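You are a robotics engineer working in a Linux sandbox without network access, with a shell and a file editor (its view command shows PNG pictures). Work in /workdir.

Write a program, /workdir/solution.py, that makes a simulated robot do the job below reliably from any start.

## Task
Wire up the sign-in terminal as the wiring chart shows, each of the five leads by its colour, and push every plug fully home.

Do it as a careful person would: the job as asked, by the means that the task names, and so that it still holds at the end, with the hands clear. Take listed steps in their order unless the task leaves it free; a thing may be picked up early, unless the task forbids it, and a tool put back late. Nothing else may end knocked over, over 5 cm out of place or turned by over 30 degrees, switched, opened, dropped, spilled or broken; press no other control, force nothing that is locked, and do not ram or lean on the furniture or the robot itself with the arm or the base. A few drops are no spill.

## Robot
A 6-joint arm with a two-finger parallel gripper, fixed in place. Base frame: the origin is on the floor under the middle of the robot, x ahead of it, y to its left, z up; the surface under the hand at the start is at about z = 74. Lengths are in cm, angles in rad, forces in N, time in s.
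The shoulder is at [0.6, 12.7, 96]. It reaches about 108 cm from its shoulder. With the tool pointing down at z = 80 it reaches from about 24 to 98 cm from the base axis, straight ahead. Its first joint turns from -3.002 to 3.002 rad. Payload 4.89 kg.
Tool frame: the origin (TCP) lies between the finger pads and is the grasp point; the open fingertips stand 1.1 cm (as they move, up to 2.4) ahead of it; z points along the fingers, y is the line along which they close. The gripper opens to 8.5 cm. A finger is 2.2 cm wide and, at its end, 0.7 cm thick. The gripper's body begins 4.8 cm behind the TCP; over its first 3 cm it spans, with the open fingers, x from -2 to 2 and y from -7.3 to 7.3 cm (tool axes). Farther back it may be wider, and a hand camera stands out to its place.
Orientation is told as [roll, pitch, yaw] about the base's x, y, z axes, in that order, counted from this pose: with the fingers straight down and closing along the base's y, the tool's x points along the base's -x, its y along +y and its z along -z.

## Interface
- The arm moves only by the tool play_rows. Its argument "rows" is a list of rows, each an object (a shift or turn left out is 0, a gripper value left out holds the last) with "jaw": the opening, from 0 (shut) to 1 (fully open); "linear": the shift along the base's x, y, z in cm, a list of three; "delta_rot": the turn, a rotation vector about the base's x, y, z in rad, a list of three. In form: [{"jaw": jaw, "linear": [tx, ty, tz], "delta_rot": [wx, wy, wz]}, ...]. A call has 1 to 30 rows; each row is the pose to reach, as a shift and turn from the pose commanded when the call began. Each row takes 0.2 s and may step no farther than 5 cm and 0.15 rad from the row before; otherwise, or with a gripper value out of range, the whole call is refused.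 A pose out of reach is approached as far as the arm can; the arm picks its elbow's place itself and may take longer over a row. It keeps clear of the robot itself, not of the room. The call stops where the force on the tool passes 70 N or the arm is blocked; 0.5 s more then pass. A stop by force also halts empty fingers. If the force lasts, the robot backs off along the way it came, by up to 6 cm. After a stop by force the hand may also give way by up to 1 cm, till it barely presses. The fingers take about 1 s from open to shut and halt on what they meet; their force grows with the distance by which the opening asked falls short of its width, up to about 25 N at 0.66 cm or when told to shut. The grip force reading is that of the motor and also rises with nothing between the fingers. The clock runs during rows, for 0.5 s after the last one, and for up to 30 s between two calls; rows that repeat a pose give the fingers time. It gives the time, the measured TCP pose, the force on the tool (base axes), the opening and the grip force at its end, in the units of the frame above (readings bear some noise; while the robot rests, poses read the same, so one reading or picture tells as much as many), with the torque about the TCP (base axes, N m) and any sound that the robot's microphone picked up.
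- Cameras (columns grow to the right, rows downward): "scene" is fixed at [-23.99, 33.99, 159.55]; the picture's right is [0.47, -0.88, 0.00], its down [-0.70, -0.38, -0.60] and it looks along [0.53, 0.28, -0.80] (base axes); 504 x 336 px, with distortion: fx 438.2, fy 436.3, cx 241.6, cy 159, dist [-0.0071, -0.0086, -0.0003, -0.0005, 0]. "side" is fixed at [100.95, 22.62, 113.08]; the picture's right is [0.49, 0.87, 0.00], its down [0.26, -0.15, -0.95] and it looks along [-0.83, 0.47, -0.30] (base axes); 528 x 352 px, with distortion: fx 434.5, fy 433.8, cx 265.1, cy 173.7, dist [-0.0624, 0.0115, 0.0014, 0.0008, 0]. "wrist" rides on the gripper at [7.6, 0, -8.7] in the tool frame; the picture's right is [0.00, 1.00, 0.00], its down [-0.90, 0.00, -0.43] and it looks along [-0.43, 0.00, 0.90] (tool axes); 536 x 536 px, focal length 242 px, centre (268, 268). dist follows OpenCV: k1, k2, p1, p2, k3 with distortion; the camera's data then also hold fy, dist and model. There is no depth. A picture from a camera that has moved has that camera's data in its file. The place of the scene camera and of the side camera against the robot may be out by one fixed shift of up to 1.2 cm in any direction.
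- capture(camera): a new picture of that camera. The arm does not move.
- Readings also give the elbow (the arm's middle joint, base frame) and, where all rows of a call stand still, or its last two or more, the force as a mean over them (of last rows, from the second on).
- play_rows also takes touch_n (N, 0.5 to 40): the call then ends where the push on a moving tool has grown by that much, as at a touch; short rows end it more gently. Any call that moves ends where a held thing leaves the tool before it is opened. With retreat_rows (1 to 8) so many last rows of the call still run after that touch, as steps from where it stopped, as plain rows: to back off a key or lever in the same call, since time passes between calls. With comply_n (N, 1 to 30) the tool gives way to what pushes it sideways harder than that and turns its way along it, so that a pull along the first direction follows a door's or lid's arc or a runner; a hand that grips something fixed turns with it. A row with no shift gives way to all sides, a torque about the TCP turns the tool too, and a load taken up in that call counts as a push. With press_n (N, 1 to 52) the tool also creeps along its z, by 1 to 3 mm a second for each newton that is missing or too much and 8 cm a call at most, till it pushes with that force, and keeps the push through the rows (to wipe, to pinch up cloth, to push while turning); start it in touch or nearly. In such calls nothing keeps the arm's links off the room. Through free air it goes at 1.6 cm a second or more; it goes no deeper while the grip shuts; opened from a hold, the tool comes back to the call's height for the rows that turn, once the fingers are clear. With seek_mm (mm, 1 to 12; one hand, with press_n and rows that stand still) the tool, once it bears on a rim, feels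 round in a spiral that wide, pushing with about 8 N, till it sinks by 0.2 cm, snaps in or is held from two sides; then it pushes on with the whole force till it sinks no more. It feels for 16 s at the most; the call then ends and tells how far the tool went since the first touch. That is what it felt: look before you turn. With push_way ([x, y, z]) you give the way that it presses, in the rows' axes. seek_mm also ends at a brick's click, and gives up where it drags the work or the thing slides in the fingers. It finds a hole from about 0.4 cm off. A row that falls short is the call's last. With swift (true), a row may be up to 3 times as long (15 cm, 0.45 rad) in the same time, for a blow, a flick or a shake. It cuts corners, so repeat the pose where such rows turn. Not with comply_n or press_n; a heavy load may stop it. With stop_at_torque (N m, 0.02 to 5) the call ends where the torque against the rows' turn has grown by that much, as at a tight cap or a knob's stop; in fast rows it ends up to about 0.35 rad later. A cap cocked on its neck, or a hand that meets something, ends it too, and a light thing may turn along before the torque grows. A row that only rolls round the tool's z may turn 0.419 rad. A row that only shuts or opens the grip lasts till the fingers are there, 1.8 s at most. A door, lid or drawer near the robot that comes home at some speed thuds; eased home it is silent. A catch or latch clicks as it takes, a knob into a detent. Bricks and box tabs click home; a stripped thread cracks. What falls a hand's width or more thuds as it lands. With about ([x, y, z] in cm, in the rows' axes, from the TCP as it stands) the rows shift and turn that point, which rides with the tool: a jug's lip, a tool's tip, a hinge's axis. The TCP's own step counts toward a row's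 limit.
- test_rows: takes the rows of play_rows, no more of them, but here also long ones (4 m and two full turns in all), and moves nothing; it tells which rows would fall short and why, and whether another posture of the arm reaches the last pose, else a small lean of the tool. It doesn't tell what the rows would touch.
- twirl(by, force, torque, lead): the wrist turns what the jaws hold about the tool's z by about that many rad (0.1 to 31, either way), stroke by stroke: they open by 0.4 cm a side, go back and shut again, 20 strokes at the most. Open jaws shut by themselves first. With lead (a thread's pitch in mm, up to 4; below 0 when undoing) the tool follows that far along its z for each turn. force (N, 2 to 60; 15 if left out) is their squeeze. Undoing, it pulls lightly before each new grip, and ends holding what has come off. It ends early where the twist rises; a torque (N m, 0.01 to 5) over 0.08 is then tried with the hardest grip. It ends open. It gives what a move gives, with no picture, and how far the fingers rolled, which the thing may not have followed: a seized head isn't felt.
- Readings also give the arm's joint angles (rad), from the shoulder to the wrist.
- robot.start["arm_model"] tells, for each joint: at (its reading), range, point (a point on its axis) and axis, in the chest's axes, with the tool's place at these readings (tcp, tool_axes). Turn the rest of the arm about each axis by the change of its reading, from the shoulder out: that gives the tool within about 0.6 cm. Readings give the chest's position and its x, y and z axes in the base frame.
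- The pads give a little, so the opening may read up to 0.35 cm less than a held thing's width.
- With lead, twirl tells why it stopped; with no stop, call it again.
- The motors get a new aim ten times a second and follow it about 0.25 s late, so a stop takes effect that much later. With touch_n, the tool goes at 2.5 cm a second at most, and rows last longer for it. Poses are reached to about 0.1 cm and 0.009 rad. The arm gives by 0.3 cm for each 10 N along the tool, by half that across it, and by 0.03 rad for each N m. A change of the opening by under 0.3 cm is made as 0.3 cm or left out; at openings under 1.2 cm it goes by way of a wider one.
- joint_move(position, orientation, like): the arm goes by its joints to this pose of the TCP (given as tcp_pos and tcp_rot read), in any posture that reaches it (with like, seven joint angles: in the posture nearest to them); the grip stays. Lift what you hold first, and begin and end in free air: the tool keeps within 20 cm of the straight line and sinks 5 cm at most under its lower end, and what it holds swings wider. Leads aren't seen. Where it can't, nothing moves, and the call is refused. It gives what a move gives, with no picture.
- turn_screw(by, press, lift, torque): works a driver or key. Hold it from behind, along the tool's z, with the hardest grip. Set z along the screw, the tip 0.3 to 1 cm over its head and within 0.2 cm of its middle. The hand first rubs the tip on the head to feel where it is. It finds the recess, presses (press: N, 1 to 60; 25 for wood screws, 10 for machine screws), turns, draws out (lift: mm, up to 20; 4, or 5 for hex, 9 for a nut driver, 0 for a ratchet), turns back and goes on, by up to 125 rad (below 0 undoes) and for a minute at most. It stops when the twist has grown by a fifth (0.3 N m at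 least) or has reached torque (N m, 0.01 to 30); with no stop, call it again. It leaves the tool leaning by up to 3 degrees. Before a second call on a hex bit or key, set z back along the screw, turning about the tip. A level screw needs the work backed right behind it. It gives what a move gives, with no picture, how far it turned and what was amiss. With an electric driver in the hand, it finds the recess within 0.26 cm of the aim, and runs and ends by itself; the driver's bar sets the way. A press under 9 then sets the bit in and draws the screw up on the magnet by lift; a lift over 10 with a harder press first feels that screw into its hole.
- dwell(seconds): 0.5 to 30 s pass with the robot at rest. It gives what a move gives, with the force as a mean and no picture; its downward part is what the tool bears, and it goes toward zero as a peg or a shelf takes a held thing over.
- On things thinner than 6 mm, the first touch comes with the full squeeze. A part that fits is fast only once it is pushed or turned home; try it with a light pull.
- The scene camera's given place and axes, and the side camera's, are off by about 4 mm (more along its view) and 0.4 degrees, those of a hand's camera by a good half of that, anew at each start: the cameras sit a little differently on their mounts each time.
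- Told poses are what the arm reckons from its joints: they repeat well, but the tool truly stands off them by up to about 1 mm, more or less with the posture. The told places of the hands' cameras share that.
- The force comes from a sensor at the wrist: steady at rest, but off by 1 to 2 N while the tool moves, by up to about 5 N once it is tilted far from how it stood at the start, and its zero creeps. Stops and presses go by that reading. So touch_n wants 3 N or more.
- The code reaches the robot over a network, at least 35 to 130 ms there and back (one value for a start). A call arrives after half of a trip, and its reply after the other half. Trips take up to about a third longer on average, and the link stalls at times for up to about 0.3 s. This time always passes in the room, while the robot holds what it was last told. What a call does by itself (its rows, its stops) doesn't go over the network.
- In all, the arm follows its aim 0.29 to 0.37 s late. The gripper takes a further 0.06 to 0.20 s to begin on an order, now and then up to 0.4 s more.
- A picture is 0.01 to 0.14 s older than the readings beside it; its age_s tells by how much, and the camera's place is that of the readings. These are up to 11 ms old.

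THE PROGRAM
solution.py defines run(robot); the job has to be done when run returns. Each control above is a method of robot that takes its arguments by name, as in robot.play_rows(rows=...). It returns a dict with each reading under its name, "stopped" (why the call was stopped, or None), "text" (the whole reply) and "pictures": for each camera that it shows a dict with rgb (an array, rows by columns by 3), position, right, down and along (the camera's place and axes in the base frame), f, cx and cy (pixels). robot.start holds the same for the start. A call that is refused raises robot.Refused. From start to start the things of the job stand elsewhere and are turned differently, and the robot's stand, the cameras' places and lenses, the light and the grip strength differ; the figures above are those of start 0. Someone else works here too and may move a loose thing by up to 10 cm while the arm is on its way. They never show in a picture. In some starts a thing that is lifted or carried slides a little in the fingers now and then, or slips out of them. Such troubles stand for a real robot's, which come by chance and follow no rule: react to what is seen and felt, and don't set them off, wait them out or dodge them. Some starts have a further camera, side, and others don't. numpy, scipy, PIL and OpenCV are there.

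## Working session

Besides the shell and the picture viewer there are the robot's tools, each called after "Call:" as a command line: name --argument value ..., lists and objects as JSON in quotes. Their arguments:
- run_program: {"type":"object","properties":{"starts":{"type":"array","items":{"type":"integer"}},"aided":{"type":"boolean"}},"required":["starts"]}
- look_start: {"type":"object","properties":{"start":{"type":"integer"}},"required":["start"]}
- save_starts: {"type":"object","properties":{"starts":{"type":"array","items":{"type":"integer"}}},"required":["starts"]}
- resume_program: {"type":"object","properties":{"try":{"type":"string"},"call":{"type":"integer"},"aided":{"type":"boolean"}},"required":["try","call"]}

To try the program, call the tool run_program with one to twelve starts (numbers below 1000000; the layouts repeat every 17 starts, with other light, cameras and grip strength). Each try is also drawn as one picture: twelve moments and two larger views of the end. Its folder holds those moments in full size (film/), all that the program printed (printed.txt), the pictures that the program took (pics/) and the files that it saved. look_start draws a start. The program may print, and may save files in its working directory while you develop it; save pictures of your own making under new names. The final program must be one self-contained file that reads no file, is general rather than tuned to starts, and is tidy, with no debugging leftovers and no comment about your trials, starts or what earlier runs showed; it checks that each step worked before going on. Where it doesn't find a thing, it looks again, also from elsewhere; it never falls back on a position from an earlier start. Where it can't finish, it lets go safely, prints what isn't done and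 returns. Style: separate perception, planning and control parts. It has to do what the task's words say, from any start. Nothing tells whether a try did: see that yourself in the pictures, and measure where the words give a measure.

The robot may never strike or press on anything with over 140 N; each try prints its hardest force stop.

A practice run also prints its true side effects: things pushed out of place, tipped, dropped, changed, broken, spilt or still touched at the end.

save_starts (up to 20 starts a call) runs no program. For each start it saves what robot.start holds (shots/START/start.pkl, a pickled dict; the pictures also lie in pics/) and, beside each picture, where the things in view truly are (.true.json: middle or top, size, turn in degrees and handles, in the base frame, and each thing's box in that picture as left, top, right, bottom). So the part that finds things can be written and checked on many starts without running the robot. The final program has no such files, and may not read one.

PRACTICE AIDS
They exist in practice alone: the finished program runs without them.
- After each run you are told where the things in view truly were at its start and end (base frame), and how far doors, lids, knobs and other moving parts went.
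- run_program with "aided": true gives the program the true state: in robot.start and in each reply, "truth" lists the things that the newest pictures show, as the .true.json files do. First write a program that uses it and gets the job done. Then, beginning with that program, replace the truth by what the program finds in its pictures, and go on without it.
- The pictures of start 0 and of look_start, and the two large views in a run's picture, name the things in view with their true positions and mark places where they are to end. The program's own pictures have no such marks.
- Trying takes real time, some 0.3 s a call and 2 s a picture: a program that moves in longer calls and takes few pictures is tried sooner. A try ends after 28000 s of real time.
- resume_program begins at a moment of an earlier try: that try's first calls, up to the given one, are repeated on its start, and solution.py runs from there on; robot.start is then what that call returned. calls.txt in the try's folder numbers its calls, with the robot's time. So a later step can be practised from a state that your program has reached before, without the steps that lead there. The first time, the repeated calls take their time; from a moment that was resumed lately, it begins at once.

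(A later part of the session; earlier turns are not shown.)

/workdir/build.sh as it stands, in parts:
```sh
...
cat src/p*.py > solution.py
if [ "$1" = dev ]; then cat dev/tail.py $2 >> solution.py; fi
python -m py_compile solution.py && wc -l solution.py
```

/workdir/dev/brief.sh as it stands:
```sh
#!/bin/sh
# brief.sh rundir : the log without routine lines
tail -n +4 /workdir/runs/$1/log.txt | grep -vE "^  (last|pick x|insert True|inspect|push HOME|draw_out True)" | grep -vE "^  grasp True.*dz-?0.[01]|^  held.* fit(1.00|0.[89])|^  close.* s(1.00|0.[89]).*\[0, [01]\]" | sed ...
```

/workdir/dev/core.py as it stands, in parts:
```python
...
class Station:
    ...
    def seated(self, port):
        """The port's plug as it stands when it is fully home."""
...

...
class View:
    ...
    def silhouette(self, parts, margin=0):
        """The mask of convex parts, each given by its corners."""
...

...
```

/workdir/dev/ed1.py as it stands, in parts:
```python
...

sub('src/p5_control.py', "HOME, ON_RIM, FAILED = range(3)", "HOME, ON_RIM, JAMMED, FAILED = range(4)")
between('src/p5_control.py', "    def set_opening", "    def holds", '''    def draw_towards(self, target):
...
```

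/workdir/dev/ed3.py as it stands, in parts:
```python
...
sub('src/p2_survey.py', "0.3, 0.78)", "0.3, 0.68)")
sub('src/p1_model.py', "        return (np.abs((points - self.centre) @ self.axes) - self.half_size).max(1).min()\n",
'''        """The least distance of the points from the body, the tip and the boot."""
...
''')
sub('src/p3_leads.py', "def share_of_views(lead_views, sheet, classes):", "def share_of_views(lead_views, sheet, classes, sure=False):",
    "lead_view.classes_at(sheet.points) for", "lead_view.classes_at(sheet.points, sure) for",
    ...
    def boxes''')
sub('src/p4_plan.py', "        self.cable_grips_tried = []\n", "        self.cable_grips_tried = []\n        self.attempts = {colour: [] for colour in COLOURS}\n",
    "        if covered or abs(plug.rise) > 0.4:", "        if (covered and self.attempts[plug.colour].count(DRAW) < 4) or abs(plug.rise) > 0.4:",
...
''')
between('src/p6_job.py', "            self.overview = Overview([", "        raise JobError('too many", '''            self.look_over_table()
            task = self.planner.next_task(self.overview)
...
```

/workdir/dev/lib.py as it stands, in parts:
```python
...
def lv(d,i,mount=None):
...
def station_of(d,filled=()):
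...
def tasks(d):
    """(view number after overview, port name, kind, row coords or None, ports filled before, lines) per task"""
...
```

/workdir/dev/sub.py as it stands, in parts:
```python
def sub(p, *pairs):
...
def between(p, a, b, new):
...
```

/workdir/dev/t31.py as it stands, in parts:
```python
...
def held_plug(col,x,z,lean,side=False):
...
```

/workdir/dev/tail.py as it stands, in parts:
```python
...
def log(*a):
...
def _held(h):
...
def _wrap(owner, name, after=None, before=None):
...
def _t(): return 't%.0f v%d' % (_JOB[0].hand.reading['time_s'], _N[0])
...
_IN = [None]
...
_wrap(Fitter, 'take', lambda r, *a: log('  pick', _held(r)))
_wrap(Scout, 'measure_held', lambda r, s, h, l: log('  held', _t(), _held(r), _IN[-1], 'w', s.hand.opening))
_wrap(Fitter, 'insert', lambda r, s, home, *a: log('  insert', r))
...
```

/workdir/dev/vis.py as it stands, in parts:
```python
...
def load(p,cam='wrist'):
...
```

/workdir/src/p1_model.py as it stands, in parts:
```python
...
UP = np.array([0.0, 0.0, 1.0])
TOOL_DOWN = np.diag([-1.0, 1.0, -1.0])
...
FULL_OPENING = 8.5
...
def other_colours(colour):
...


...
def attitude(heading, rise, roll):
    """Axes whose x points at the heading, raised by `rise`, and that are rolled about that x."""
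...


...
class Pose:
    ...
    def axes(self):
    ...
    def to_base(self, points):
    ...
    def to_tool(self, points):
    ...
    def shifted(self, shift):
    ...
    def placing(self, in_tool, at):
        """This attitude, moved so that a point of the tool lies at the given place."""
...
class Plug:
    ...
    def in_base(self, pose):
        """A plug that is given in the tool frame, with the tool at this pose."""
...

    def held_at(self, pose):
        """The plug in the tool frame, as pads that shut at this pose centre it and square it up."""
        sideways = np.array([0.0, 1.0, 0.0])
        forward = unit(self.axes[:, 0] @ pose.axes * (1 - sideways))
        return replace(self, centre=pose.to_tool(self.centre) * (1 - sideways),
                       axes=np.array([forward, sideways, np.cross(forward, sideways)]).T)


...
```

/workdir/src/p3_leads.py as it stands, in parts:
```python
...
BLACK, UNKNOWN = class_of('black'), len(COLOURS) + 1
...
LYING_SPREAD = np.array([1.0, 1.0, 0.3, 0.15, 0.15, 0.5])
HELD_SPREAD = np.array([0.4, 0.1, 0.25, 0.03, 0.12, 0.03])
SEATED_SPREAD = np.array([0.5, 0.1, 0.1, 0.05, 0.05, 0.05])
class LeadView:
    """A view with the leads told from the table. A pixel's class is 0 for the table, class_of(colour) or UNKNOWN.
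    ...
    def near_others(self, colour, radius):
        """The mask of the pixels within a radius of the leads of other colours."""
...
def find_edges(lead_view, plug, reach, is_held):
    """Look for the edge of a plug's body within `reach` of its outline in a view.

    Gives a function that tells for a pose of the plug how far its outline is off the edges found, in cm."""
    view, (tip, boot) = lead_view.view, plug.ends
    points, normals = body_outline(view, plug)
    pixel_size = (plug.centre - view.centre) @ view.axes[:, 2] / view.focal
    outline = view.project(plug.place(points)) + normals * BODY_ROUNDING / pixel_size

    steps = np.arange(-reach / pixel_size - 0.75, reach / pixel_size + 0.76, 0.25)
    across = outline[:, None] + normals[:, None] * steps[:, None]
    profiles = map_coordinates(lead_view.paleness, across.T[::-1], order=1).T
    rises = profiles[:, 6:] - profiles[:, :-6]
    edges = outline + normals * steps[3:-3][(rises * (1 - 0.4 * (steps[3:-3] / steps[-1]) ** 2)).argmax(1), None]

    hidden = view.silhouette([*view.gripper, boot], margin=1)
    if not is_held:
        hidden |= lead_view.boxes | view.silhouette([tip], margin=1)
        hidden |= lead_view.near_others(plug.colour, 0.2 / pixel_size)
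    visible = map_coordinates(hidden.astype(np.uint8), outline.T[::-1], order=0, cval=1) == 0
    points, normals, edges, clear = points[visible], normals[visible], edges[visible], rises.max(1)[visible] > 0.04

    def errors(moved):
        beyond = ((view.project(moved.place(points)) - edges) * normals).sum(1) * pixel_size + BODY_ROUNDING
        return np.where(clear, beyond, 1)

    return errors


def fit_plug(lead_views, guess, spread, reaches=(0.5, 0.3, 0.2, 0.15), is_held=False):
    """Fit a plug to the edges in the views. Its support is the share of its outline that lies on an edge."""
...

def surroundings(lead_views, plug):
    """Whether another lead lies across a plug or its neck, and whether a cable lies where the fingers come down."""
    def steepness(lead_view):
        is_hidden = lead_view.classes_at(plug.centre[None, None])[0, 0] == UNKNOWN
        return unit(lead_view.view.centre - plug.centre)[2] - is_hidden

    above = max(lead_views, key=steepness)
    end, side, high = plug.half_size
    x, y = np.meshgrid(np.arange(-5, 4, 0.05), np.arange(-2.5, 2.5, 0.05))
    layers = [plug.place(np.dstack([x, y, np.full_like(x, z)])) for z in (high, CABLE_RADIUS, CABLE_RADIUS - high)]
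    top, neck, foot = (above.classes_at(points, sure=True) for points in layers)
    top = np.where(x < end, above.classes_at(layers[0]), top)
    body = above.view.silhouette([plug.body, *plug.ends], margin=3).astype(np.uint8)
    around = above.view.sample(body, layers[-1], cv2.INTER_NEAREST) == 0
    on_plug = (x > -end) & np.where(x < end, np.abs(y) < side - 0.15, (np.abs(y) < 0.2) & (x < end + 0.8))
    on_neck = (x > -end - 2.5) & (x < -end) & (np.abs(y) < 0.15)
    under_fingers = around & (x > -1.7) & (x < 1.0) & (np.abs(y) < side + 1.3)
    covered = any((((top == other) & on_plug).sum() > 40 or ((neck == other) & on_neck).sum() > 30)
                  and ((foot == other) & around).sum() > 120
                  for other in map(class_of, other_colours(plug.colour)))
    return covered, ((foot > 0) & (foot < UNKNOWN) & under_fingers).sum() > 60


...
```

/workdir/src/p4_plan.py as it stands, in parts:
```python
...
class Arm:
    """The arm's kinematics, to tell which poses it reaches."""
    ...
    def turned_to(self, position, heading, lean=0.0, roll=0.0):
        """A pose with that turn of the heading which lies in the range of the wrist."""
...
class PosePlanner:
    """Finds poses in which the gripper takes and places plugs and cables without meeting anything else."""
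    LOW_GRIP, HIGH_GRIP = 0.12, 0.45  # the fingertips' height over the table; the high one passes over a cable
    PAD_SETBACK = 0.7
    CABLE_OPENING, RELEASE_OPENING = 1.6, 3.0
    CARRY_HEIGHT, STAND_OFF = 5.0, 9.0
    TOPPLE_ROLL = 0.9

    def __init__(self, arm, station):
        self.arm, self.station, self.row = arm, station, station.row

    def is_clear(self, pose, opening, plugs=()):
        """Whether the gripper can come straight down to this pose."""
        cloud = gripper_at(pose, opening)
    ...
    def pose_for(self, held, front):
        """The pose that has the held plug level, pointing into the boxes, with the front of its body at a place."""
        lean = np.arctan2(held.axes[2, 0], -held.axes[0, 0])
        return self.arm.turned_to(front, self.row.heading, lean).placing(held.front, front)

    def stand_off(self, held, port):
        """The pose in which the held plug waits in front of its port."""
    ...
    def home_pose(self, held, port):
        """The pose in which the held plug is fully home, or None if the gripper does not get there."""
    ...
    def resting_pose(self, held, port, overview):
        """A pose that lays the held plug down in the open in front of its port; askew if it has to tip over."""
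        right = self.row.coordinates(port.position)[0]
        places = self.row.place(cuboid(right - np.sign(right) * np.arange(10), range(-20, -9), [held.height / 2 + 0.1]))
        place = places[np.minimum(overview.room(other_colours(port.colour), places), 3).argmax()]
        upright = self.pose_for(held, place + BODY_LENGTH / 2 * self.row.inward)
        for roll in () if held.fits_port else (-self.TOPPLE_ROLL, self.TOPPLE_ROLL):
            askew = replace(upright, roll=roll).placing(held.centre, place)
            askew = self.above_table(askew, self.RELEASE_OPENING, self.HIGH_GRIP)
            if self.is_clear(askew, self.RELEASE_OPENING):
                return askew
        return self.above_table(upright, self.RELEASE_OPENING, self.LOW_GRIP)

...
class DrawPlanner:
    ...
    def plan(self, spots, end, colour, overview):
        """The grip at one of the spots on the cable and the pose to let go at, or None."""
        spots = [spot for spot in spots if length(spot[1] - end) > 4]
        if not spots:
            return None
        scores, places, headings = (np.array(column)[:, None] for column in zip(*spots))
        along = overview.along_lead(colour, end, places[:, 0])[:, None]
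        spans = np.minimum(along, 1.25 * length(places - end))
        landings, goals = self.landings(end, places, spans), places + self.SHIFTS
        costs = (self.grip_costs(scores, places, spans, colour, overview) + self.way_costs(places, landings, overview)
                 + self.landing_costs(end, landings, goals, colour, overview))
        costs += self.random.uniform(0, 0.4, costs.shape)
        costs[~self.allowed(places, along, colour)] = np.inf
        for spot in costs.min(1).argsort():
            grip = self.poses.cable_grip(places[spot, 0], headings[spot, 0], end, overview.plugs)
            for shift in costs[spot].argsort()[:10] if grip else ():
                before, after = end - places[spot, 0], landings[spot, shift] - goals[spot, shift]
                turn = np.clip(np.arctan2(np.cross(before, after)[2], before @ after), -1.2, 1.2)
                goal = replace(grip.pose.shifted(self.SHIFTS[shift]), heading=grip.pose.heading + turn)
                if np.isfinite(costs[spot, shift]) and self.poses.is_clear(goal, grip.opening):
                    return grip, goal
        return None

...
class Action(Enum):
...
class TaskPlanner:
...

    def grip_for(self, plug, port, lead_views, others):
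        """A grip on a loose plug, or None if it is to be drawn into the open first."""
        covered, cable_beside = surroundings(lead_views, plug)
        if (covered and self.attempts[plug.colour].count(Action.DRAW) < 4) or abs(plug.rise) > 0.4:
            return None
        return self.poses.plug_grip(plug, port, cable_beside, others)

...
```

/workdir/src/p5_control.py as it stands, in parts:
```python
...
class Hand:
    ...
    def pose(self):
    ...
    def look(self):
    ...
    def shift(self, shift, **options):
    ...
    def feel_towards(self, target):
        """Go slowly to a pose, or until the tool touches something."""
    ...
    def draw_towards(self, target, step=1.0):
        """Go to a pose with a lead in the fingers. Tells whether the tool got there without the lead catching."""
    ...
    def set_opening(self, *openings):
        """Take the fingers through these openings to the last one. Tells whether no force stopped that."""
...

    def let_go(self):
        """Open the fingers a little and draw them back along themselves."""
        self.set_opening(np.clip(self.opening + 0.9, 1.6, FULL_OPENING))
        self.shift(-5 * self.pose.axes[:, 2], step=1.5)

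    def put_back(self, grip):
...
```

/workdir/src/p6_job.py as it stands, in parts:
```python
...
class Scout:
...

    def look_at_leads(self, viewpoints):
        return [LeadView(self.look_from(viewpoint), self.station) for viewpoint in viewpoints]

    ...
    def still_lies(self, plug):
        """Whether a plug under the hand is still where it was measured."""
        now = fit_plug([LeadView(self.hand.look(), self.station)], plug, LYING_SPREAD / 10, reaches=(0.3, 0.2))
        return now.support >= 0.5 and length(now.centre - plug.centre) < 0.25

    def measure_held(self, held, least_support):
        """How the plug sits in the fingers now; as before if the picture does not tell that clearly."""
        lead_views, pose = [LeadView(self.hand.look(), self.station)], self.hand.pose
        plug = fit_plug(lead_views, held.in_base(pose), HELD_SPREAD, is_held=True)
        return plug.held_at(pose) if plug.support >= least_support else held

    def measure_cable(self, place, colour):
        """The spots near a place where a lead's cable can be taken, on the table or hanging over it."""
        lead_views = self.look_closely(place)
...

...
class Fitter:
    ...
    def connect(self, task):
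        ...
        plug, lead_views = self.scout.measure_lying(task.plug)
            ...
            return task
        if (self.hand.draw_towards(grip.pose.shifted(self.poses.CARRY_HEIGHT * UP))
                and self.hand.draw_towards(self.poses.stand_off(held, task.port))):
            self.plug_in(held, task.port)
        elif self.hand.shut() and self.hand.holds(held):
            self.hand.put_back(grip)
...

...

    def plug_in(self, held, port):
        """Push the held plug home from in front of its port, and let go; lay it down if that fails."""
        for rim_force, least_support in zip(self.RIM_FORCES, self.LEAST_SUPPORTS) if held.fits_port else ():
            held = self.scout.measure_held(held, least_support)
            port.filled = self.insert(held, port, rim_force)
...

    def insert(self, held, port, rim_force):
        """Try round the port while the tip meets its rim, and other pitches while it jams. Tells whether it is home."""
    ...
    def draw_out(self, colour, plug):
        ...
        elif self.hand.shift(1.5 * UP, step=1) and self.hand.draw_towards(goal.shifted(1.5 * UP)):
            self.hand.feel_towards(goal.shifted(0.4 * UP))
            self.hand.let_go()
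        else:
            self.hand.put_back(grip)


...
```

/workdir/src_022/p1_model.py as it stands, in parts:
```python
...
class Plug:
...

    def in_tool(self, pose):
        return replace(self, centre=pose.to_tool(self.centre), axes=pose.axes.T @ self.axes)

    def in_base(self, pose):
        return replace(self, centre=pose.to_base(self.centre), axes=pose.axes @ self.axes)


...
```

View /workdir/v/o.png

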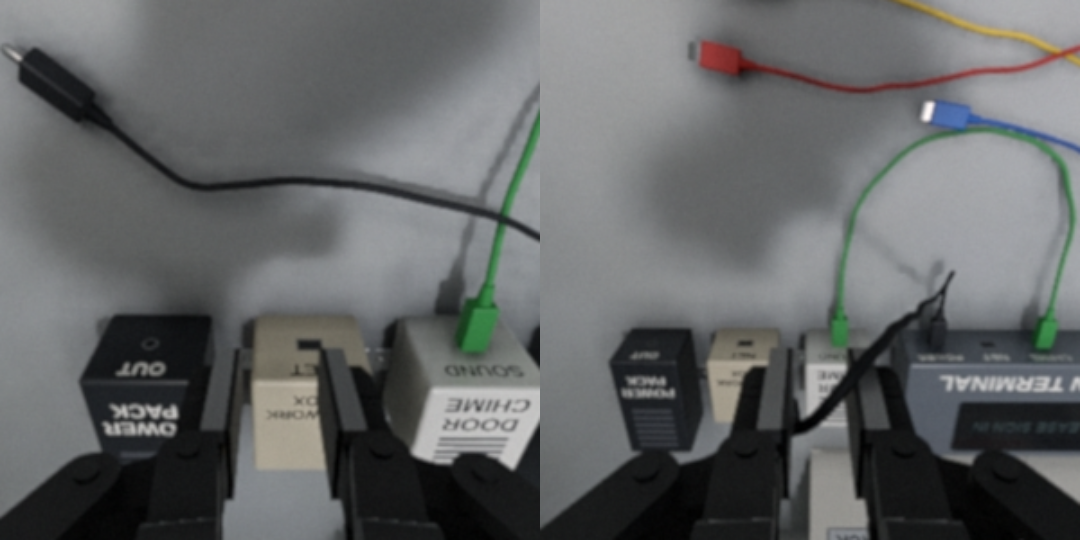

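```bash
cd /workdir; cp -r src src_025; python - <<'E'
import sys; sys.path.insert(0,'dev')
from sub import sub, between
sub('src/p1_model.py', '''    def held_at(self, pose):
''', '''    def in_tool(self, pose):
        """The plug in the frame of the tool at this pose."""
        return replace(self, centre=pose.to_tool(self.centre), axes=pose.axes.T @ self.axes)

    def held_at(self, pose):
''')
sub('src/p3_leads.py', "HELD_SPREAD = np.array([0.4, 0.1, 0.25, 0.03, 0.12, 0.03])", "HELD_SPREAD = np.array([0.4, 0.1, 0.25, 0.15, 0.12, 0.01])")
sub('src/p3_leads.py', '''    hidden = view.silhouette([*view.gripper, boot], margin=1)
    if not is_held:
        hidden |= lead_view.boxes | view.silhouette([tip], margin=1)
        hidden |= lead_view.near_others(plug.colour, 0.2 / pixel_size)
''', '''    hidden = view.silhouette([*view.gripper, boot], margin=1) | lead_view.near_others(plug.colour, 0.2 / pixel_size)
    if not is_held:
        hidden |= lead_view.boxes | view.silhouette([tip], margin=1)
''')
sub('src/p3_leads.py', '''def surroundings(lead_views, plug):
''', '''def fit_held_plug(lead_view, held, least_support):
    """How a plug sits in the fingers, in the tool frame; as before if the view does not tell that clearly."""
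    tool = lead_view.view.tool
    plug = fit_plug([lead_view], held.in_base(tool), HELD_SPREAD, is_held=True)
    return plug.in_tool(tool) if plug.support >= least_support else held


def carries_other_lead(lead_view, held):
    """Whether another lead lies across the plug in the fingers."""
    view = lead_view.view
    body = cv2.erode(view.silhouette([view.tool.to_base(held.body)]).astype(np.uint8), np.ones((5, 5), np.uint8))
    classes = lead_view.sure_classes[(body > 0) & (lead_view.classes != UNKNOWN)]
    return np.isin(classes, list(map(class_of, other_colours(held.colour)))).sum() > 0.15 * max(len(classes), 300)


def surroundings(lead_views, plug):
''')
sub('src/p4_plan.py', '''        lean = np.arctan2(held.axes[2, 0], -held.axes[0, 0])
        return self.arm.turned_to(front, self.row.heading, lean).placing(held.front, front)
''', '''        axes = attitude(self.row.heading, 0, 0) @ held.axes.T
        heading, dip, roll = Rotation.from_matrix(axes @ TOOL_DOWN.T).as_euler('ZYX')
        return self.arm.turned_to(front, heading, -dip, roll).placing(held.front, front)
''')
sub('src/p4_plan.py', "    CABLE_OPENING, RELEASE_OPENING = 1.6, 3.0\n", "    CABLE_OPENING, RELEASE_OPENING = 1.6, 3.6\n")
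sub('src/p4_plan.py', "self.poses.is_clear(goal, grip.opening):", "self.poses.is_clear(goal, self.poses.RELEASE_OPENING):")
sub('src/p4_plan.py', '''    def grip_for(self, plug, port, lead_views, others):
''', '''    def wants_clear_plug(self, colour):
        """Whether a plug under another lead is still to be drawn out, rather than taken as it lies."""
        return self.attempts[colour].count(Action.DRAW) < 4

    def grip_for(self, plug, port, lead_views, others):
''')
sub('src/p4_plan.py', "(covered and self.attempts[plug.colour].count(Action.DRAW) < 4)", "(covered and self.wants_clear_plug(plug.colour))")
sub('src/p5_control.py', '''    def let_go(self):
        """Open the fingers a little and draw them back along themselves."""
        self.set_opening(np.clip(self.opening + 0.9, 1.6, FULL_OPENING))
        self.shift(-5 * self.pose.axes[:, 2], step=1.5)
''', '''    def let_go(self, opening=None):
        """Open the fingers a little and draw them back along themselves; on the way they go to `opening`."""
        self.set_opening(np.clip(self.opening + 0.9, 1.6, FULL_OPENING))
        self.shift(-5 * self.pose.axes[:, 2], step=1.5, opening=opening)
''')
sub('src/p6_job.py', '''            self.hand.feel_towards(goal.shifted(0.4 * UP))
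            self.hand.let_go()
''', '''            self.hand.feel_towards(goal.shifted(0.4 * UP))
            self.hand.let_go(self.poses.RELEASE_OPENING)
''')
between('src/p6_job.py', '''    def measure_held(self, held, least_support):''', '''    def measure_cable(self, place, colour):''', '')
sub('src/p6_job.py', '''    def look_at_leads(self, viewpoints):
''', '''    def look_here(self):
        return LeadView(self.hand.look(), self.station)

    def look_at_leads(self, viewpoints):
''')
sub('src/p6_job.py', "now = fit_plug([LeadView(self.hand.look(), self.station)], plug,", "now = fit_plug([self.look_here()], plug,")
sub('src/p6_job.py', '''        if (self.hand.draw_towards(grip.pose.shifted(self.poses.CARRY_HEIGHT * UP))
                and self.hand.draw_towards(self.poses.stand_off(held, task.port))):
            self.plug_in(held, task.port)
''', '''        if carried := self.carry(held, grip, task.port):
            self.plug_in(carried, task.port)
''')
sub('src/p6_job.py', '''    def plug_in(self, held, port):
''', '''    def carry(self, held, grip, port):
        """Lift the held plug and bring it before its port. Gives it as it sits now, or None if it does not come free."""
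        if not self.hand.draw_towards(grip.pose.shifted(self.poses.CARRY_HEIGHT * UP)):
            return None
        lead_view = self.scout.look_here()
        if carries_other_lead(lead_view, held) and self.tasks.wants_clear_plug(held.colour):
            return None
        held = fit_held_plug(lead_view, held, self.LEAST_SUPPORTS[0])
        return held if self.hand.draw_towards(self.poses.stand_off(held, port)) else None

    def plug_in(self, held, port):
''')
sub('src/p6_job.py', "held = self.scout.measure_held(held, least_support)", "held = fit_held_plug(self.scout.look_here(), held, least_support)")
sub('dev/tail.py', "_wrap(Scout, 'measure_held', lambda r, s, h, l: log('  held', _t(), _held(r), _IN[-1], 'w', s.hand.opening))",
 "_wrap(None, 'fit_held_plug', lambda r, lv, h, l: log('  held', _t(), _held(r), _IN[-1], 'y%.2f roll%.0f' % (r.centre[1], -np.degrees(np.arcsin(r.axes[2, 1]))), 'w', lv.view.opening))\n_wrap(None, 'carries_other_lead', lambda r, *a: r and log('  CARRIES other lead'))")
E
cat dev/sub.py | head -20; grep -n "measure_cable" -B3 src/p6_job.py | head -12; ./build.sh dev; awk 'length>120' src/p*.py
```

```text
def sub(p, *pairs):
    p='/workdir/'+p; s=open(p).read()
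    for a,b in zip(pairs[::2],pairs[1::2]):
        assert s.count(a)==1,(p,a,s.count(a))
        s=s.replace(a,b)
    open(p,'w').write(s)
def between(p, a, b, new):
    p='/workdir/'+p; s=open(p).read()
    assert s.count(a)==1,(a,s.count(a)); i=s.index(a); j=s.index(b,i+1) if b else len(s)
    open(p,'w').write(s[:i]+new+s[j:])
102-        now = fit_plug([self.look_here()], plug, LYING_SPREAD / 10, reaches=(0.3, 0.2))
103-        return now.support >= 0.5 and length(now.centre - plug.centre) < 0.25
104-
105:    def measure_cable(self, place, colour):
--
268-            return
269-        rough = self.draws.plan(spot_cable(overview.lead_views, overview.sheet, colour), end, colour, overview)
270-        place = rough[0].pose.position if rough else self.draws.place_on_lead(overview, colour, end)
271:        plan = self.draws.plan(self.scout.measure_cable(place, colour), end, colour, overview)
1857 solution.py
        """Lift the held plug and bring it before its port. Gives it as it sits now, or None if it does not come free."""
```

```bash
cd /workdir; python - <<'E'
import sys; sys.path.insert(0,'dev')
from sub import sub, between
sub('src/p4_plan.py', "    CABLE_OPENING, RELEASE_OPENING = 1.6, 3.6\n", "    CABLE_OPENING, CABLE_RELEASE, PLUG_RELEASE = 1.6, 4.0, 3.0\n",
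 "self.poses.is_clear(goal, self.poses.RELEASE_OPENING):", "self.poses.is_clear(goal, self.poses.CABLE_RELEASE):")
s=open('src/p4_plan.py').read().replace('self.RELEASE_OPENING','self.PLUG_RELEASE'); open('src/p4_plan.py','w').write(s)
sub('src/p6_job.py', "self.poses.RELEASE_OPENING", "self.poses.CABLE_RELEASE",
 "Lift the held plug and bring it before its port. Gives it as it sits now, or None if it does not come free.", "Lift the held plug and bring it before its port. Gives it as it sits now, or None if it is not free.")
E
./build.sh dev; awk 'length>120' src/p*.py; grep -n RELEASE_OPENING src/*.py; cd dev; cat > t37.py <<'E'
from t31 import *
H=pickle.load(open('/tmp/H.pkl','rb'))
arm=Arm(pickle.load(open(sorted(glob.glob('/workdir/shots/*/start.pkl'))[0],'rb')))
for h in H:
    v=lv(h['d'],h['v']); st=station_of(h['d'],h['filled']); L=LeadView(v,st)
    g=held_plug(h['col'],*h['prior'],h['w']<1.3)
    p=fit_held_plug(L,g,0.7); P=PosePlanner(arm,st); port=next(q for q in st.ports if q.name==h['port'])
    pose=P.pose_for(p,port.position); b=p.in_base(pose); s=st.seated(port)
    assert np.allclose(b.axes,s.axes,atol=1e-6) and np.allclose(b.centre,s.centre,atol=1e-6)
    if carries_other_lead(L,g) or abs(pose.roll)>0.06: print(h['d'][-3:],h['v'],h['col'],carries_other_lead(L,g),np.array([pose.heading,pose.lean,pose.roll]),P.home_pose(p,port) is not None)
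E
python t37.py
```

```text
1857 solution.py
105 81 blue False [1.55 0.27 0.08] True
116 45 blue True [1.57 0.2  0.03] True
116 69 green True [ 1.57  0.16 -0.01] True
104 54 yellow True [1.55 0.25 0.08] True
104 55 yellow True [ 1.6   0.43 -0.09] True
104 93 yellow False [ 1.6   0.42 -0.08] True
104 94 yellow False [ 1.61  0.46 -0.09] True
104 101 yellow False [ 1.6   0.24 -0.11] True
104 114 yellow False [ 1.59  0.33 -0.08] True
115 73 black False [1.56 0.23 0.07] True
```

Call:
run_program --starts '[104,106,116,119,120,121,122,123,124,125,126,127]'

```text
start 104: the program ran to its end; ended at 1502 s after 775 calls; force stops 0; side effects: none; picture: runs/026_start104/film.png
truly, at the start (base frame, cm): blue lead middle [32.2, 47.1, 74.3]; blue plug middle [53.7, 51.1, 74.8], turned -88.0 degrees; blue plug middle [10.8, 42.8, 74.6], turned 91.0 degrees; red lead middle [29.1, 46.0, 74.2]; red plug middle [6.9, 46.9, 74.6], turned 89.0 degrees; red plug middle [51.2, 45.5, 74.6], turned -90.0 degrees; green lead middle [42.3, 62.1, 74.3]; green plug middle [64.7, 61.2, 74.6], turned -91.0 degrees; green plug middle [19.9, 63.2, 74.6], turned 88.0 degrees; yellow lead middle [40.0, 51.5, 74.2]; yellow plug middle [17.6, 51.3, 74.6], turned 91.0 degrees; yellow plug middle [62.3, 51.8, 74.6], turned -86.0 degrees; black lead middle [29.7, 61.0, 74.2]; black plug middle [51.6, 63.2, 74.6], turned -85.0 degrees; black plug middle [7.7, 59.0, 74.6], turned 92.0 degrees; wiring chart middle [38.7, 88.5, 88.7], turned -1.0 degrees
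truly, at the end (base frame, cm): blue lead middle [15.1, 54.9, 75.4]; blue plug middle [26.4, 65.5, 77.0], turned 0.0 degrees; blue plug middle [4.5, 65.5, 77.0], turned -1.0 degrees; red lead middle [23.9, 54.3, 75.3]; red plug middle [16.5, 65.5, 77.0], turned 0.0 degrees; red plug middle [31.2, 65.5, 77.0], turned 0.0 degrees; green lead middle [43.6, 55.0, 75.3]; green plug middle [54.3, 65.8, 77.0], turned 0.0 degrees; green plug middle [36.0, 65.8, 77.0], turned 0.0 degrees; yellow lead middle [51.0, 55.0, 75.4]; yellow plug middle [40.8, 65.7, 77.0], turned 0.0 degrees; yellow plug middle [62.8, 65.7, 77.0], turned 0.0 degrees; black lead middle [58.1, 56.4, 75.4]; black plug middle [71.3, 65.5, 77.0], turned 0.0 degrees; black plug middle [45.6, 65.6, 77.0], turned 0.0 degrees; wiring chart middle [38.7, 88.5, 88.7], turned -1.0 degrees

start 106: the program ran to its end; ended at 1547 s after 747 calls; force stops 0; side effects: none; picture: runs/026_start106/film.png
truly, at the start (base frame, cm): blue lead middle [23.9, 59.3, 74.2]; blue plug middle [46.1, 59.1, 74.6], turned -91.0 degrees; blue plug middle [1.8, 59.6, 74.6], turned 90.0 degrees; red lead middle [46.5, 49.5, 74.3]; red plug middle [24.6, 48.3, 74.6], turned 86.0 degrees; red plug middle [68.4, 51.8, 74.6], turned -86.0 degrees; green lead middle [28.1, 63.9, 74.3]; green plug middle [48.8, 70.9, 74.6], turned -72.0 degrees; green plug middle [7.3, 64.8, 74.6], turned 68.0 degrees; yellow lead middle [43.6, 49.4, 74.2]; yellow plug middle [21.9, 54.4, 74.6], turned 85.0 degrees; yellow plug middle [65.4, 44.5, 74.6], turned -94.0 degrees; black lead middle [48.2, 66.6, 74.2]; black plug middle [70.3, 66.7, 74.6], turned -92.0 degrees; black plug middle [26.2, 68.2, 74.6], turned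 84.0 degrees
truly, at the end (base frame, cm): blue lead middle [20.6, 60.0, 75.3]; blue plug middle [31.4, 70.5, 77.0], turned 0.0 degrees; blue plug middle [9.5, 70.5, 77.0], turned 0.0 degrees; red lead middle [28.8, 59.2, 75.4]; red plug middle [21.5, 70.5, 77.0], turned 0.0 degrees; red plug middle [36.2, 70.5, 77.0], turned 0.0 degrees; green lead middle [50.0, 59.6, 75.3]; green plug middle [59.3, 70.8, 77.0], turned 0.0 degrees; green plug middle [41.0, 70.8, 77.0], turned 0.0 degrees; yellow lead middle [56.1, 59.9, 75.5]; yellow plug middle [45.8, 70.7, 77.0], turned 0.0 degrees; yellow plug middle [67.8, 70.7, 77.0], turned 0.0 degrees; black lead middle [63.0, 60.9, 75.2]; black plug middle [76.3, 70.5, 77.0], turned 0.0 degrees; black plug middle [50.6, 70.5, 77.0], turned 0.0 degrees; wiring chart middle [40.9, 94.7, 88.7], turned -1.0 degrees

start 116: the program ran to its end; ended at 2162 s after 1135 calls; force stops 0; side effects: none; picture: runs/026_start116/film.png
truly, at the start (base frame, cm): blue lead middle [33.7, 58.6, 74.2]; blue plug middle [55.7, 56.1, 74.6], turned -95.0 degrees; blue plug middle [11.7, 61.3, 74.6], turned 83.0 degrees; red lead middle [57.4, 49.9, 74.3]; red plug middle [36.0, 44.5, 74.6], turned 102.0 degrees; red plug middle [79.1, 52.4, 74.6], turned -90.0 degrees; green lead middle [47.9, 62.1, 74.2]; green plug middle [70.3, 61.1, 74.6], turned -93.0 degrees; green plug middle [25.6, 63.1, 74.6], turned 87.0 degrees; yellow lead middle [57.0, 48.0, 74.2]; yellow plug middle [34.8, 49.4, 74.6], turned 95.0 degrees; yellow plug middle [79.2, 45.5, 74.6], turned -95.0 degrees; black lead middle [46.8, 54.6, 74.2]; black plug middle [69.0, 54.0, 74.6], turned -92.0 degrees; black plug middle [24.6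, 55.5, 74.6], turned 88.0 degrees; blue tray middle [89.0, -3.0, 75.7], turned -90.0 degrees
truly, at the end (base frame, cm): blue lead middle [26.3, 55.2, 75.3]; blue plug middle [36.4, 65.5, 77.0], turned 0.0 degrees; blue plug middle [14.5, 65.5, 77.0], turned 0.0 degrees; red lead middle [35.5, 54.5, 75.4]; red plug middle [26.5, 65.5, 77.0], turned 0.0 degrees; red plug middle [41.2, 65.5, 77.0], turned 0.0 degrees; green lead middle [51.6, 55.9, 75.3]; green plug middle [64.3, 65.8, 77.0], turned 0.0 degrees; green plug middle [46.0, 65.8, 77.0], turned 0.0 degrees; yellow lead middle [61.4, 54.9, 75.4]; yellow plug middle [50.8, 65.8, 77.0], turned 0.0 degrees; yellow plug middle [72.8, 65.7, 77.0], turned -1.0 degrees; black lead middle [57.5, 69.1, 79.9]; black plug middle [55.9, 65.5, 74.6], turned -78.0 degrees; black plug middle [55.6, 65.6, 77.0], turned 0.0 degrees; wiring chart middle [51.2, 89.1, 88.7], turned 0.0 degrees
Not done: too many attempts. Ports without their plug: POWER PACK.

start 119: the program ran to its end; ended at 2116 s after 1051 calls; force stops 0; side effects: none; picture: runs/026_start119/film.png
truly, at the start (base frame, cm): blue lead middle [12.9, 71.0, 74.3]; blue plug middle [33.2, 63.8, 74.6], turned -115.0 degrees; blue plug middle [-8.6, 74.2, 74.6], turned 77.0 degrees; red lead middle [37.7, 58.5, 74.2]; red plug middle [16.1, 53.3, 74.6], turned 104.0 degrees; red plug middle [59.1, 64.1, 74.6], turned -69.0 degrees; green lead middle [23.4, 71.6, 74.4]; green plug middle [45.5, 72.3, 74.6], turned -89.0 degrees; green plug middle [3.2, 63.9, 74.7], turned 132.0 degrees; yellow lead middle [28.5, 61.6, 74.2]; yellow plug middle [6.2, 60.0, 74.6], turned 94.0 degrees; yellow plug middle [50.8, 63.7, 74.6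], turned -83.0 degrees; black lead middle [25.7, 67.7, 74.2]; black plug middle [47.7, 67.1, 74.6], turned -91.0 degrees; black plug middle [3.5, 68.2, 74.6], turned 87.0 degrees
truly, at the end (base frame, cm): blue lead middle [4.9, 65.3, 75.3]; blue plug middle [16.4, 75.5, 77.0], turned 0.0 degrees; blue plug middle [-5.5, 75.6, 77.0], turned 0.0 degrees; red lead middle [15.7, 64.6, 75.4]; red plug middle [6.5, 75.5, 77.0], turned 0.0 degrees; red plug middle [21.3, 75.5, 77.0], turned 0.0 degrees; green lead middle [38.2, 65.2, 75.6]; green plug middle [44.3, 75.6, 77.0], turned 0.0 degrees; green plug middle [26.0, 75.8, 77.0], turned 0.0 degrees; yellow lead middle [42.5, 65.3, 75.3]; yellow plug middle [30.8, 75.7, 77.0], turned 0.0 degrees; yellow plug middle [52.9, 75.7, 77.0], turned 0.0 degrees; black lead middle [47.9, 65.5, 75.7]; black plug middle [61.3, 75.5, 77.0], turned 0.0 degrees; black plug middle [35.6, 75.6, 77.0], turned 0.0 degrees; wiring chart middle [22.5, 97.0, 88.7], turned 3.0 degrees

start 120: the simulator could not run this start; take another

start 121: the simulator could not run this start; take another

start 122: the program ran to its end; ended at 1226 s after 649 calls; force stops 0; side effects: none; picture: runs/026_start122/film.png
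truly, at the start (base frame, cm): blue lead middle [30.6, 53.9, 74.2]; blue plug middle [52.7, 53.4, 74.6], turned -90.0 degrees; blue plug middle [8.5, 53.6, 74.6], turned 95.0 degrees; red lead middle [27.2, 46.0, 74.2]; red plug middle [5.0, 46.9, 74.6], turned 88.0 degrees; red plug middle [49.3, 45.1, 74.6], turned -92.0 degrees; green lead middle [32.3, 61.7, 74.2]; green plug middle [54.7, 61.7, 74.6], turned -90.0 degrees; green plug middle [9.9, 61.7, 74.6], turned 90.0 degrees; yellow lead middle [43.6, 54.3, 74.4]; yellow plug middle [22.3, 49.7, 74.6], turned 87.0 degrees; yellow plug middle [64.8, 61.0, 74.6], turned -77.0 degrees; black lead middle [22.7, 59.8, 74.2]; black plug middle [44.9, 59.7, 74.6], turned -86.0 degrees; black plug middle [0.6, 61.8, 74.6], turned 83.0 degrees; wiring chart middle [31.2, 89.4, 88.7], turned -2.0 degrees
truly, at the end (base frame, cm): blue lead middle [15.7, 54.9, 75.3]; blue plug middle [26.4, 65.5, 77.0], turned 0.0 degrees; blue plug middle [4.5, 65.5, 77.0], turned 0.0 degrees; red lead middle [23.1, 54.2, 75.4]; red plug middle [16.5, 65.6, 77.0], turned 0.0 degrees; red plug middle [31.2, 65.6, 77.0], turned 0.0 degrees; green lead middle [43.3, 54.9, 75.3]; green plug middle [54.3, 65.8, 77.0], turned 0.0 degrees; green plug middle [36.0, 65.8, 77.0], turned 0.0 degrees; yellow lead middle [51.2, 55.0, 75.4]; yellow plug middle [40.8, 65.8, 77.0], turned 0.0 degrees; yellow plug middle [62.8, 65.8, 77.0], turned 0.0 degrees; black lead middle [58.0, 55.8, 75.4]; black plug middle [71.3, 65.6, 77.0], turned 0.0 degrees; black plug middle [45.6, 65.6, 77.0], turned 0.0 degrees; wiring chart middle [31.2, 89.4, 88.7], turned -2.0 degrees

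start 123: the simulator could not run this start; take another

start 124: the program ran to its end; ended at 1321 s after 676 calls; force stops 0; side effects: none; picture: runs/026_start124/film.png
truly, at the start (base frame, cm): blue lead middle [29.1, 54.6, 74.2]; blue plug middle [51.2, 56.5, 74.6], turned -84.0 degrees; blue plug middle [7.0, 53.4, 74.6], turned 91.0 degrees; red lead middle [47.1, 49.8, 74.2]; red plug middle [25.0, 51.1, 74.6], turned 87.0 degrees; red plug middle [69.2, 48.5, 74.6], turned -93.0 degrees; green lead middle [38.2, 62.0, 74.2]; green plug middle [60.6, 61.9, 74.6], turned -90.0 degrees; green plug middle [15.8, 62.1, 74.6], turned 90.0 degrees; yellow lead middle [38.6, 44.5, 74.2]; yellow plug middle [16.9, 49.8, 74.6], turned 76.0 degrees; yellow plug middle [60.3, 39.2, 74.6], turned -104.0 degrees; black lead middle [42.9, 54.4, 74.3]; black plug middle [65.0, 54.4, 74.6], turned -90.0 degrees; black plug middle [21.1, 56.8, 74.7], turned 72.0 degrees
truly, at the end (base frame, cm): blue lead middle [16.7, 55.3, 75.3]; blue plug middle [26.4, 65.5, 77.0], turned 0.0 degrees; blue plug middle [4.5, 65.5, 77.0], turned 0.0 degrees; red lead middle [24.1, 54.2, 75.3]; red plug middle [16.5, 65.5, 77.0], turned 0.0 degrees; red plug middle [31.2, 65.5, 77.0], turned 0.0 degrees; green lead middle [45.3, 54.6, 75.2]; green plug middle [54.3, 65.8, 77.0], turned 0.0 degrees; green plug middle [36.0, 65.8, 77.0], turned 0.0 degrees; yellow lead middle [51.5, 54.9, 75.5]; yellow plug middle [40.8, 65.8, 77.0], turned 0.0 degrees; yellow plug middle [62.8, 65.8, 77.0], turned 0.0 degrees; black lead middle [60.1, 56.3, 75.1]; black plug middle [71.3, 65.6, 77.0], turned 0.0 degrees; black plug middle [45.6, 65.6, 77.0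], turned 1.0 degrees; wiring chart middle [35.9, 86.6, 88.7], turned 5.0 degrees

start 125: the program ran to its end; ended at 1430 s after 707 calls; force stops 0; side effects: none; picture: runs/026_start125/film.png
truly, at the start (base frame, cm): blue lead middle [22.1, 54.3, 74.2]; blue plug middle [44.2, 55.9, 74.6], turned -86.0 degrees; blue plug middle [0.0, 52.8, 74.6], turned 94.0 degrees; red lead middle [34.8, 44.7, 74.2]; red plug middle [13.3, 49.2, 74.6], turned 72.0 degrees; red plug middle [56.5, 40.3, 74.6], turned -102.0 degrees; green lead middle [36.4, 63.0, 74.2]; green plug middle [58.7, 63.5, 74.6], turned -91.0 degrees; green plug middle [14.1, 60.8, 74.6], turned 98.0 degrees; yellow lead middle [42.3, 49.7, 74.2]; yellow plug middle [20.0, 50.7, 74.6], turned 81.0 degrees; yellow plug middle [64.6, 49.8, 74.6], turned -90.0 degrees; black lead middle [25.7, 63.7, 74.3]; black plug middle [46.9, 58.7, 74.6], turned -114.0 degrees; black plug middle [3.6, 65.0, 74.6], turned 88.0 degrees; wiring chart middle [35.1, 87.0, 88.7], turned 3.0 degrees
truly, at the end (base frame, cm): blue lead middle [15.6, 54.9, 75.3]; blue plug middle [26.4, 65.6, 77.0], turned 0.0 degrees; blue plug middle [4.5, 65.5, 77.0], turned 0.0 degrees; red lead middle [23.1, 54.2, 75.4]; red plug middle [16.5, 65.6, 77.0], turned 0.0 degrees; red plug middle [31.2, 65.6, 77.0], turned 0.0 degrees; green lead middle [42.0, 61.4, 75.3]; green plug middle [36.0, 65.8, 77.0], turned 0.0 degrees; green plug middle [54.3, 65.8, 77.0], turned 0.0 degrees; yellow lead middle [51.5, 55.0, 75.4]; yellow plug middle [40.8, 65.8, 77.0], turned 0.0 degrees; yellow plug middle [62.8, 65.8, 77.0], turned 0.0 degrees; black lead middle [58.9, 56.5, 75.3]; black plug middle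 [71.3, 65.6, 77.0], turned 0.0 degrees; black plug middle [45.6, 65.6, 77.0], turned 0.0 degrees; wiring chart middle [35.1, 87.0, 88.7], turned 3.0 degrees

start 126: the program ran to its end; ended at 1780 s after 825 calls; force stops 1, the hardest at 70 N; side effects: none; picture: runs/026_start126/film.png
truly, at the start (base frame, cm): blue lead middle [36.5, 55.0, 74.3]; blue plug middle [58.5, 57.4, 74.6], turned -83.0 degrees; blue plug middle [14.5, 52.9, 74.6], turned 96.0 degrees; red lead middle [48.1, 56.7, 74.2]; red plug middle [27.1, 51.2, 74.6], turned 91.0 degrees; red plug middle [69.3, 62.2, 74.6], turned -79.0 degrees; green lead middle [32.1, 66.0, 74.2]; green plug middle [54.2, 68.1, 74.6], turned -89.0 degrees; green plug middle [10.0, 64.7, 74.6], turned 87.0 degrees; yellow lead middle [58.1, 55.7, 74.3]; yellow plug middle [35.8, 56.8, 74.7], turned 84.0 degrees; yellow plug middle [80.4, 55.2, 74.6], turned -92.0 degrees; black lead middle [30.2, 68.7, 74.3]; black plug middle [51.7, 64.1, 74.6], turned -103.0 degrees; black plug middle [8.3, 68.5, 74.6], turned 102.0 degrees
truly, at the end (base frame, cm): blue lead middle [20.2, 59.9, 75.4]; blue plug middle [31.4, 70.5, 77.0], turned 0.0 degrees; blue plug middle [9.5, 70.5, 77.0], turned 0.0 degrees; red lead middle [26.3, 60.1, 75.2]; red plug middle [21.5, 70.5, 77.0], turned 0.0 degrees; red plug middle [36.2, 70.5, 77.0], turned 0.0 degrees; green lead middle [48.6, 59.8, 75.3]; green plug middle [59.3, 70.8, 77.0], turned 0.0 degrees; green plug middle [41.0, 70.8, 77.0], turned 0.0 degrees; yellow lead middle [55.7, 60.0, 75.4]; yellow plug middle [45.8, 70.7, 77.0], turned 0.0 degrees; yellow plug middle [67.8, 70.7, 77.0], turned 0.0 degrees; black lead middle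 [64.3, 63.3, 75.2]; black plug middle [76.3, 70.5, 77.0], turned 0.0 degrees; black plug middle [50.6, 70.6, 77.0], turned 0.0 degrees; wiring chart middle [42.1, 93.0, 88.7], turned -2.0 degrees

start 127: the simulator could not run this start; take another
```

```bash
cd /workdir; ls runs | grep ^026; cat > dev/sum.sh <<'E'
#!/bin/sh
for d in /workdir/runs/$1_start*; do l=$d/log.txt; [ -f $l ] && echo "${d##*start} tasks $(grep -c ^TASK $l) draws $(grep -c '^TASK.*DRAW' $l) rim $(grep -c 'push ON_RIM' $l) jam $(grep -c 'push JAM' $l) failed $(grep -c 'push FAILED' $l) heard $(grep -c 'heard' $l) reseat $(grep -c reseat $l) carries $(grep -c CARRIES $l) putback $(grep -c put_back $l) stop $(grep -c STOP $l) $(tail -1 $l | cut -c1-40)"; done
E
chmod +x dev/sum.sh; dev/sum.sh 026; dev/brief.sh 026_start116 130 | grep -n "black\|heard\|CARR\|short" | head -24
```

```text
026_start104
026_start106
026_start116
026_start119
026_start120
026_start121
026_start122
026_start123
026_start124
026_start125
026_start126
026_start127
104 tasks 19 draws 9 rim 9 jam 0 failed 0 heard 0 reseat 0 carries 0 putback 0 stop 0 END t1502 v150 cpu153 []
106 tasks 21 draws 10 rim 0 jam 0 failed 0 heard 0 reseat 0 carries 0 putback 0 stop 0 END t1547 v164 cpu187 []
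116 tasks 59 draws 49 rim 0 jam 0 failed 0 heard 2 reseat 1 carries 0 putback 0 stop 0 END t2162 v359 cpu301 ['POWER PACK']
119 tasks 31 draws 12 rim 0 jam 0 failed 0 heard 2 reseat 1 carries 2 putback 5 stop 0 END t2116 v254 cpu213 []
122 tasks 17 draws 7 rim 0 jam 0 failed 0 heard 0 reseat 0 carries 0 putback 0 stop 0 END t1226 v139 cpu145 []
123 tasks 0 draws 0 rim 0 jam 0 failed 0 heard 0 reseat 0 carries 0 putback 0 stop 0    move short t13 v1 [-76.27  86.26 112.
124 tasks 18 draws 8 rim 0 jam 0 failed 0 heard 0 reseat 0 carries 0 putback 0 stop 0 END t1321 v148 cpu165 []
125 tasks 20 draws 9 rim 0 jam 0 failed 0 heard 0 reseat 0 carries 0 putback 0 stop 0 END t1429 v157 cpu172 []
126 tasks 25 draws 14 rim 0 jam 0 failed 0 heard 0 reseat 0 carries 0 putback 1 stop 1 END t1780 v188 cpu204 []
17:TASK t878 v94 POWER PACK DRAW black [-16.2 -10. 0.6] h34 r0 s1.00 seen 3 of 4 sb0
21:TASK t1090 v115 POWER DRAW black [-21.2 -14.1 0.6] h44 r-0 s1.00 seen 2 of 2 sb1
23:TASK t1136 v120 POWER connect black [-27.9 -22.5 0.6] h56 r-0 s1.00 seen 2 of 2 sb2
24:TASK t1233 v130 POWER PACK DRAW black [-13.7 -16.9 0.7] h115 r-1 s0.90 seen 1 of 1 sb0
27:TASK t1270 v135 POWER PACK DRAW black [-4.1 -1.7 0.5] h9 r2 s0.62 seen 1 of 1 sb1
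29:TASK t1315 v140 POWER PACK connect black [ 1.1 -22.6 0.7] h-175 r-1 s0.90 seen 1 of 1 sb2
31: t1398 heard: pop
32: t1434 heard: pop
34:TASK t1477 v161 POWER PACK DRAW black [11.8 -1.5 0.9] h43 r3 s0.52 seen 1 of 1 sb0
36:TASK t1494 v166 POWER PACK DRAW black [10.2 -1.4 0.6] h-167 r-1 s0.95 seen 1 of 1 sb1
38:TASK t1512 v171 POWER PACK DRAW black [10. -1.4 0.6] h-168 r-0 s0.95 seen 1 of 1 sb2
40:TASK t1529 v176 POWER PACK DRAW black [10.1 -1.4 0.6] h-167 r-0 s0.94 seen 1 of 1 sb3
42:TASK t1546 v181 POWER PACK DRAW black [10. -1.5 0.6] h-168 r-0 s0.95 seen 1 of 1 sb4
44:TASK t1564 v186 POWER PACK DRAW black [ 9.9 -1.5 0.7] h-167 r1 s0.96 seen 1 of 1 sb5
46:TASK t1581 v191 POWER PACK DRAW black [10. -1.4 0.6] h-168 r0 s0.97 seen 1 of 1 sb6
48:TASK t1598 v196 POWER PACK DRAW black [ 9.9 -1.4 0.6] h-168 r0 s0.94 seen 1 of 1 sb7
50:TASK t1614 v201 POWER PACK DRAW black [ 9.9 -1.5 0.6] h-167 r1 s0.95 seen 1 of 1 sb8
52:TASK t1632 v206 POWER PACK DRAW black [ 9.9 -1.5 0.7] h-167 r1 s0.91 seen 1 of 1 sb9
54:TASK t1649 v211 POWER PACK DRAW black [10. -1.5 0.7] h-168 r-2 s0.94 seen 1 of 1 sb10
56:TASK t1666 v216 POWER PACK DRAW black [10. -1.5 0.6] h-168 r0 s0.95 seen 1 of 1 sb11
58:TASK t1682 v221 POWER PACK DRAW black [ 9.9 -1.5 0.6] h-168 r-0 s0.96 seen 1 of 1 sb12
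60:TASK t1699 v226 POWER PACK DRAW black [10. -1.4 0.6] h-167 r1 s0.95 seen 1 of 1 sb13
62:TASK t1716 v231 POWER PACK DRAW black [10.1 -1.4 0.5] h-168 r-1 s0.95 seen 1 of 1 sb14
64:TASK t1733 v236 POWER PACK DRAW black [ 9.9 -1.4 0.6] h-168 r0 s0.95 seen 1 of 1 sb15
```

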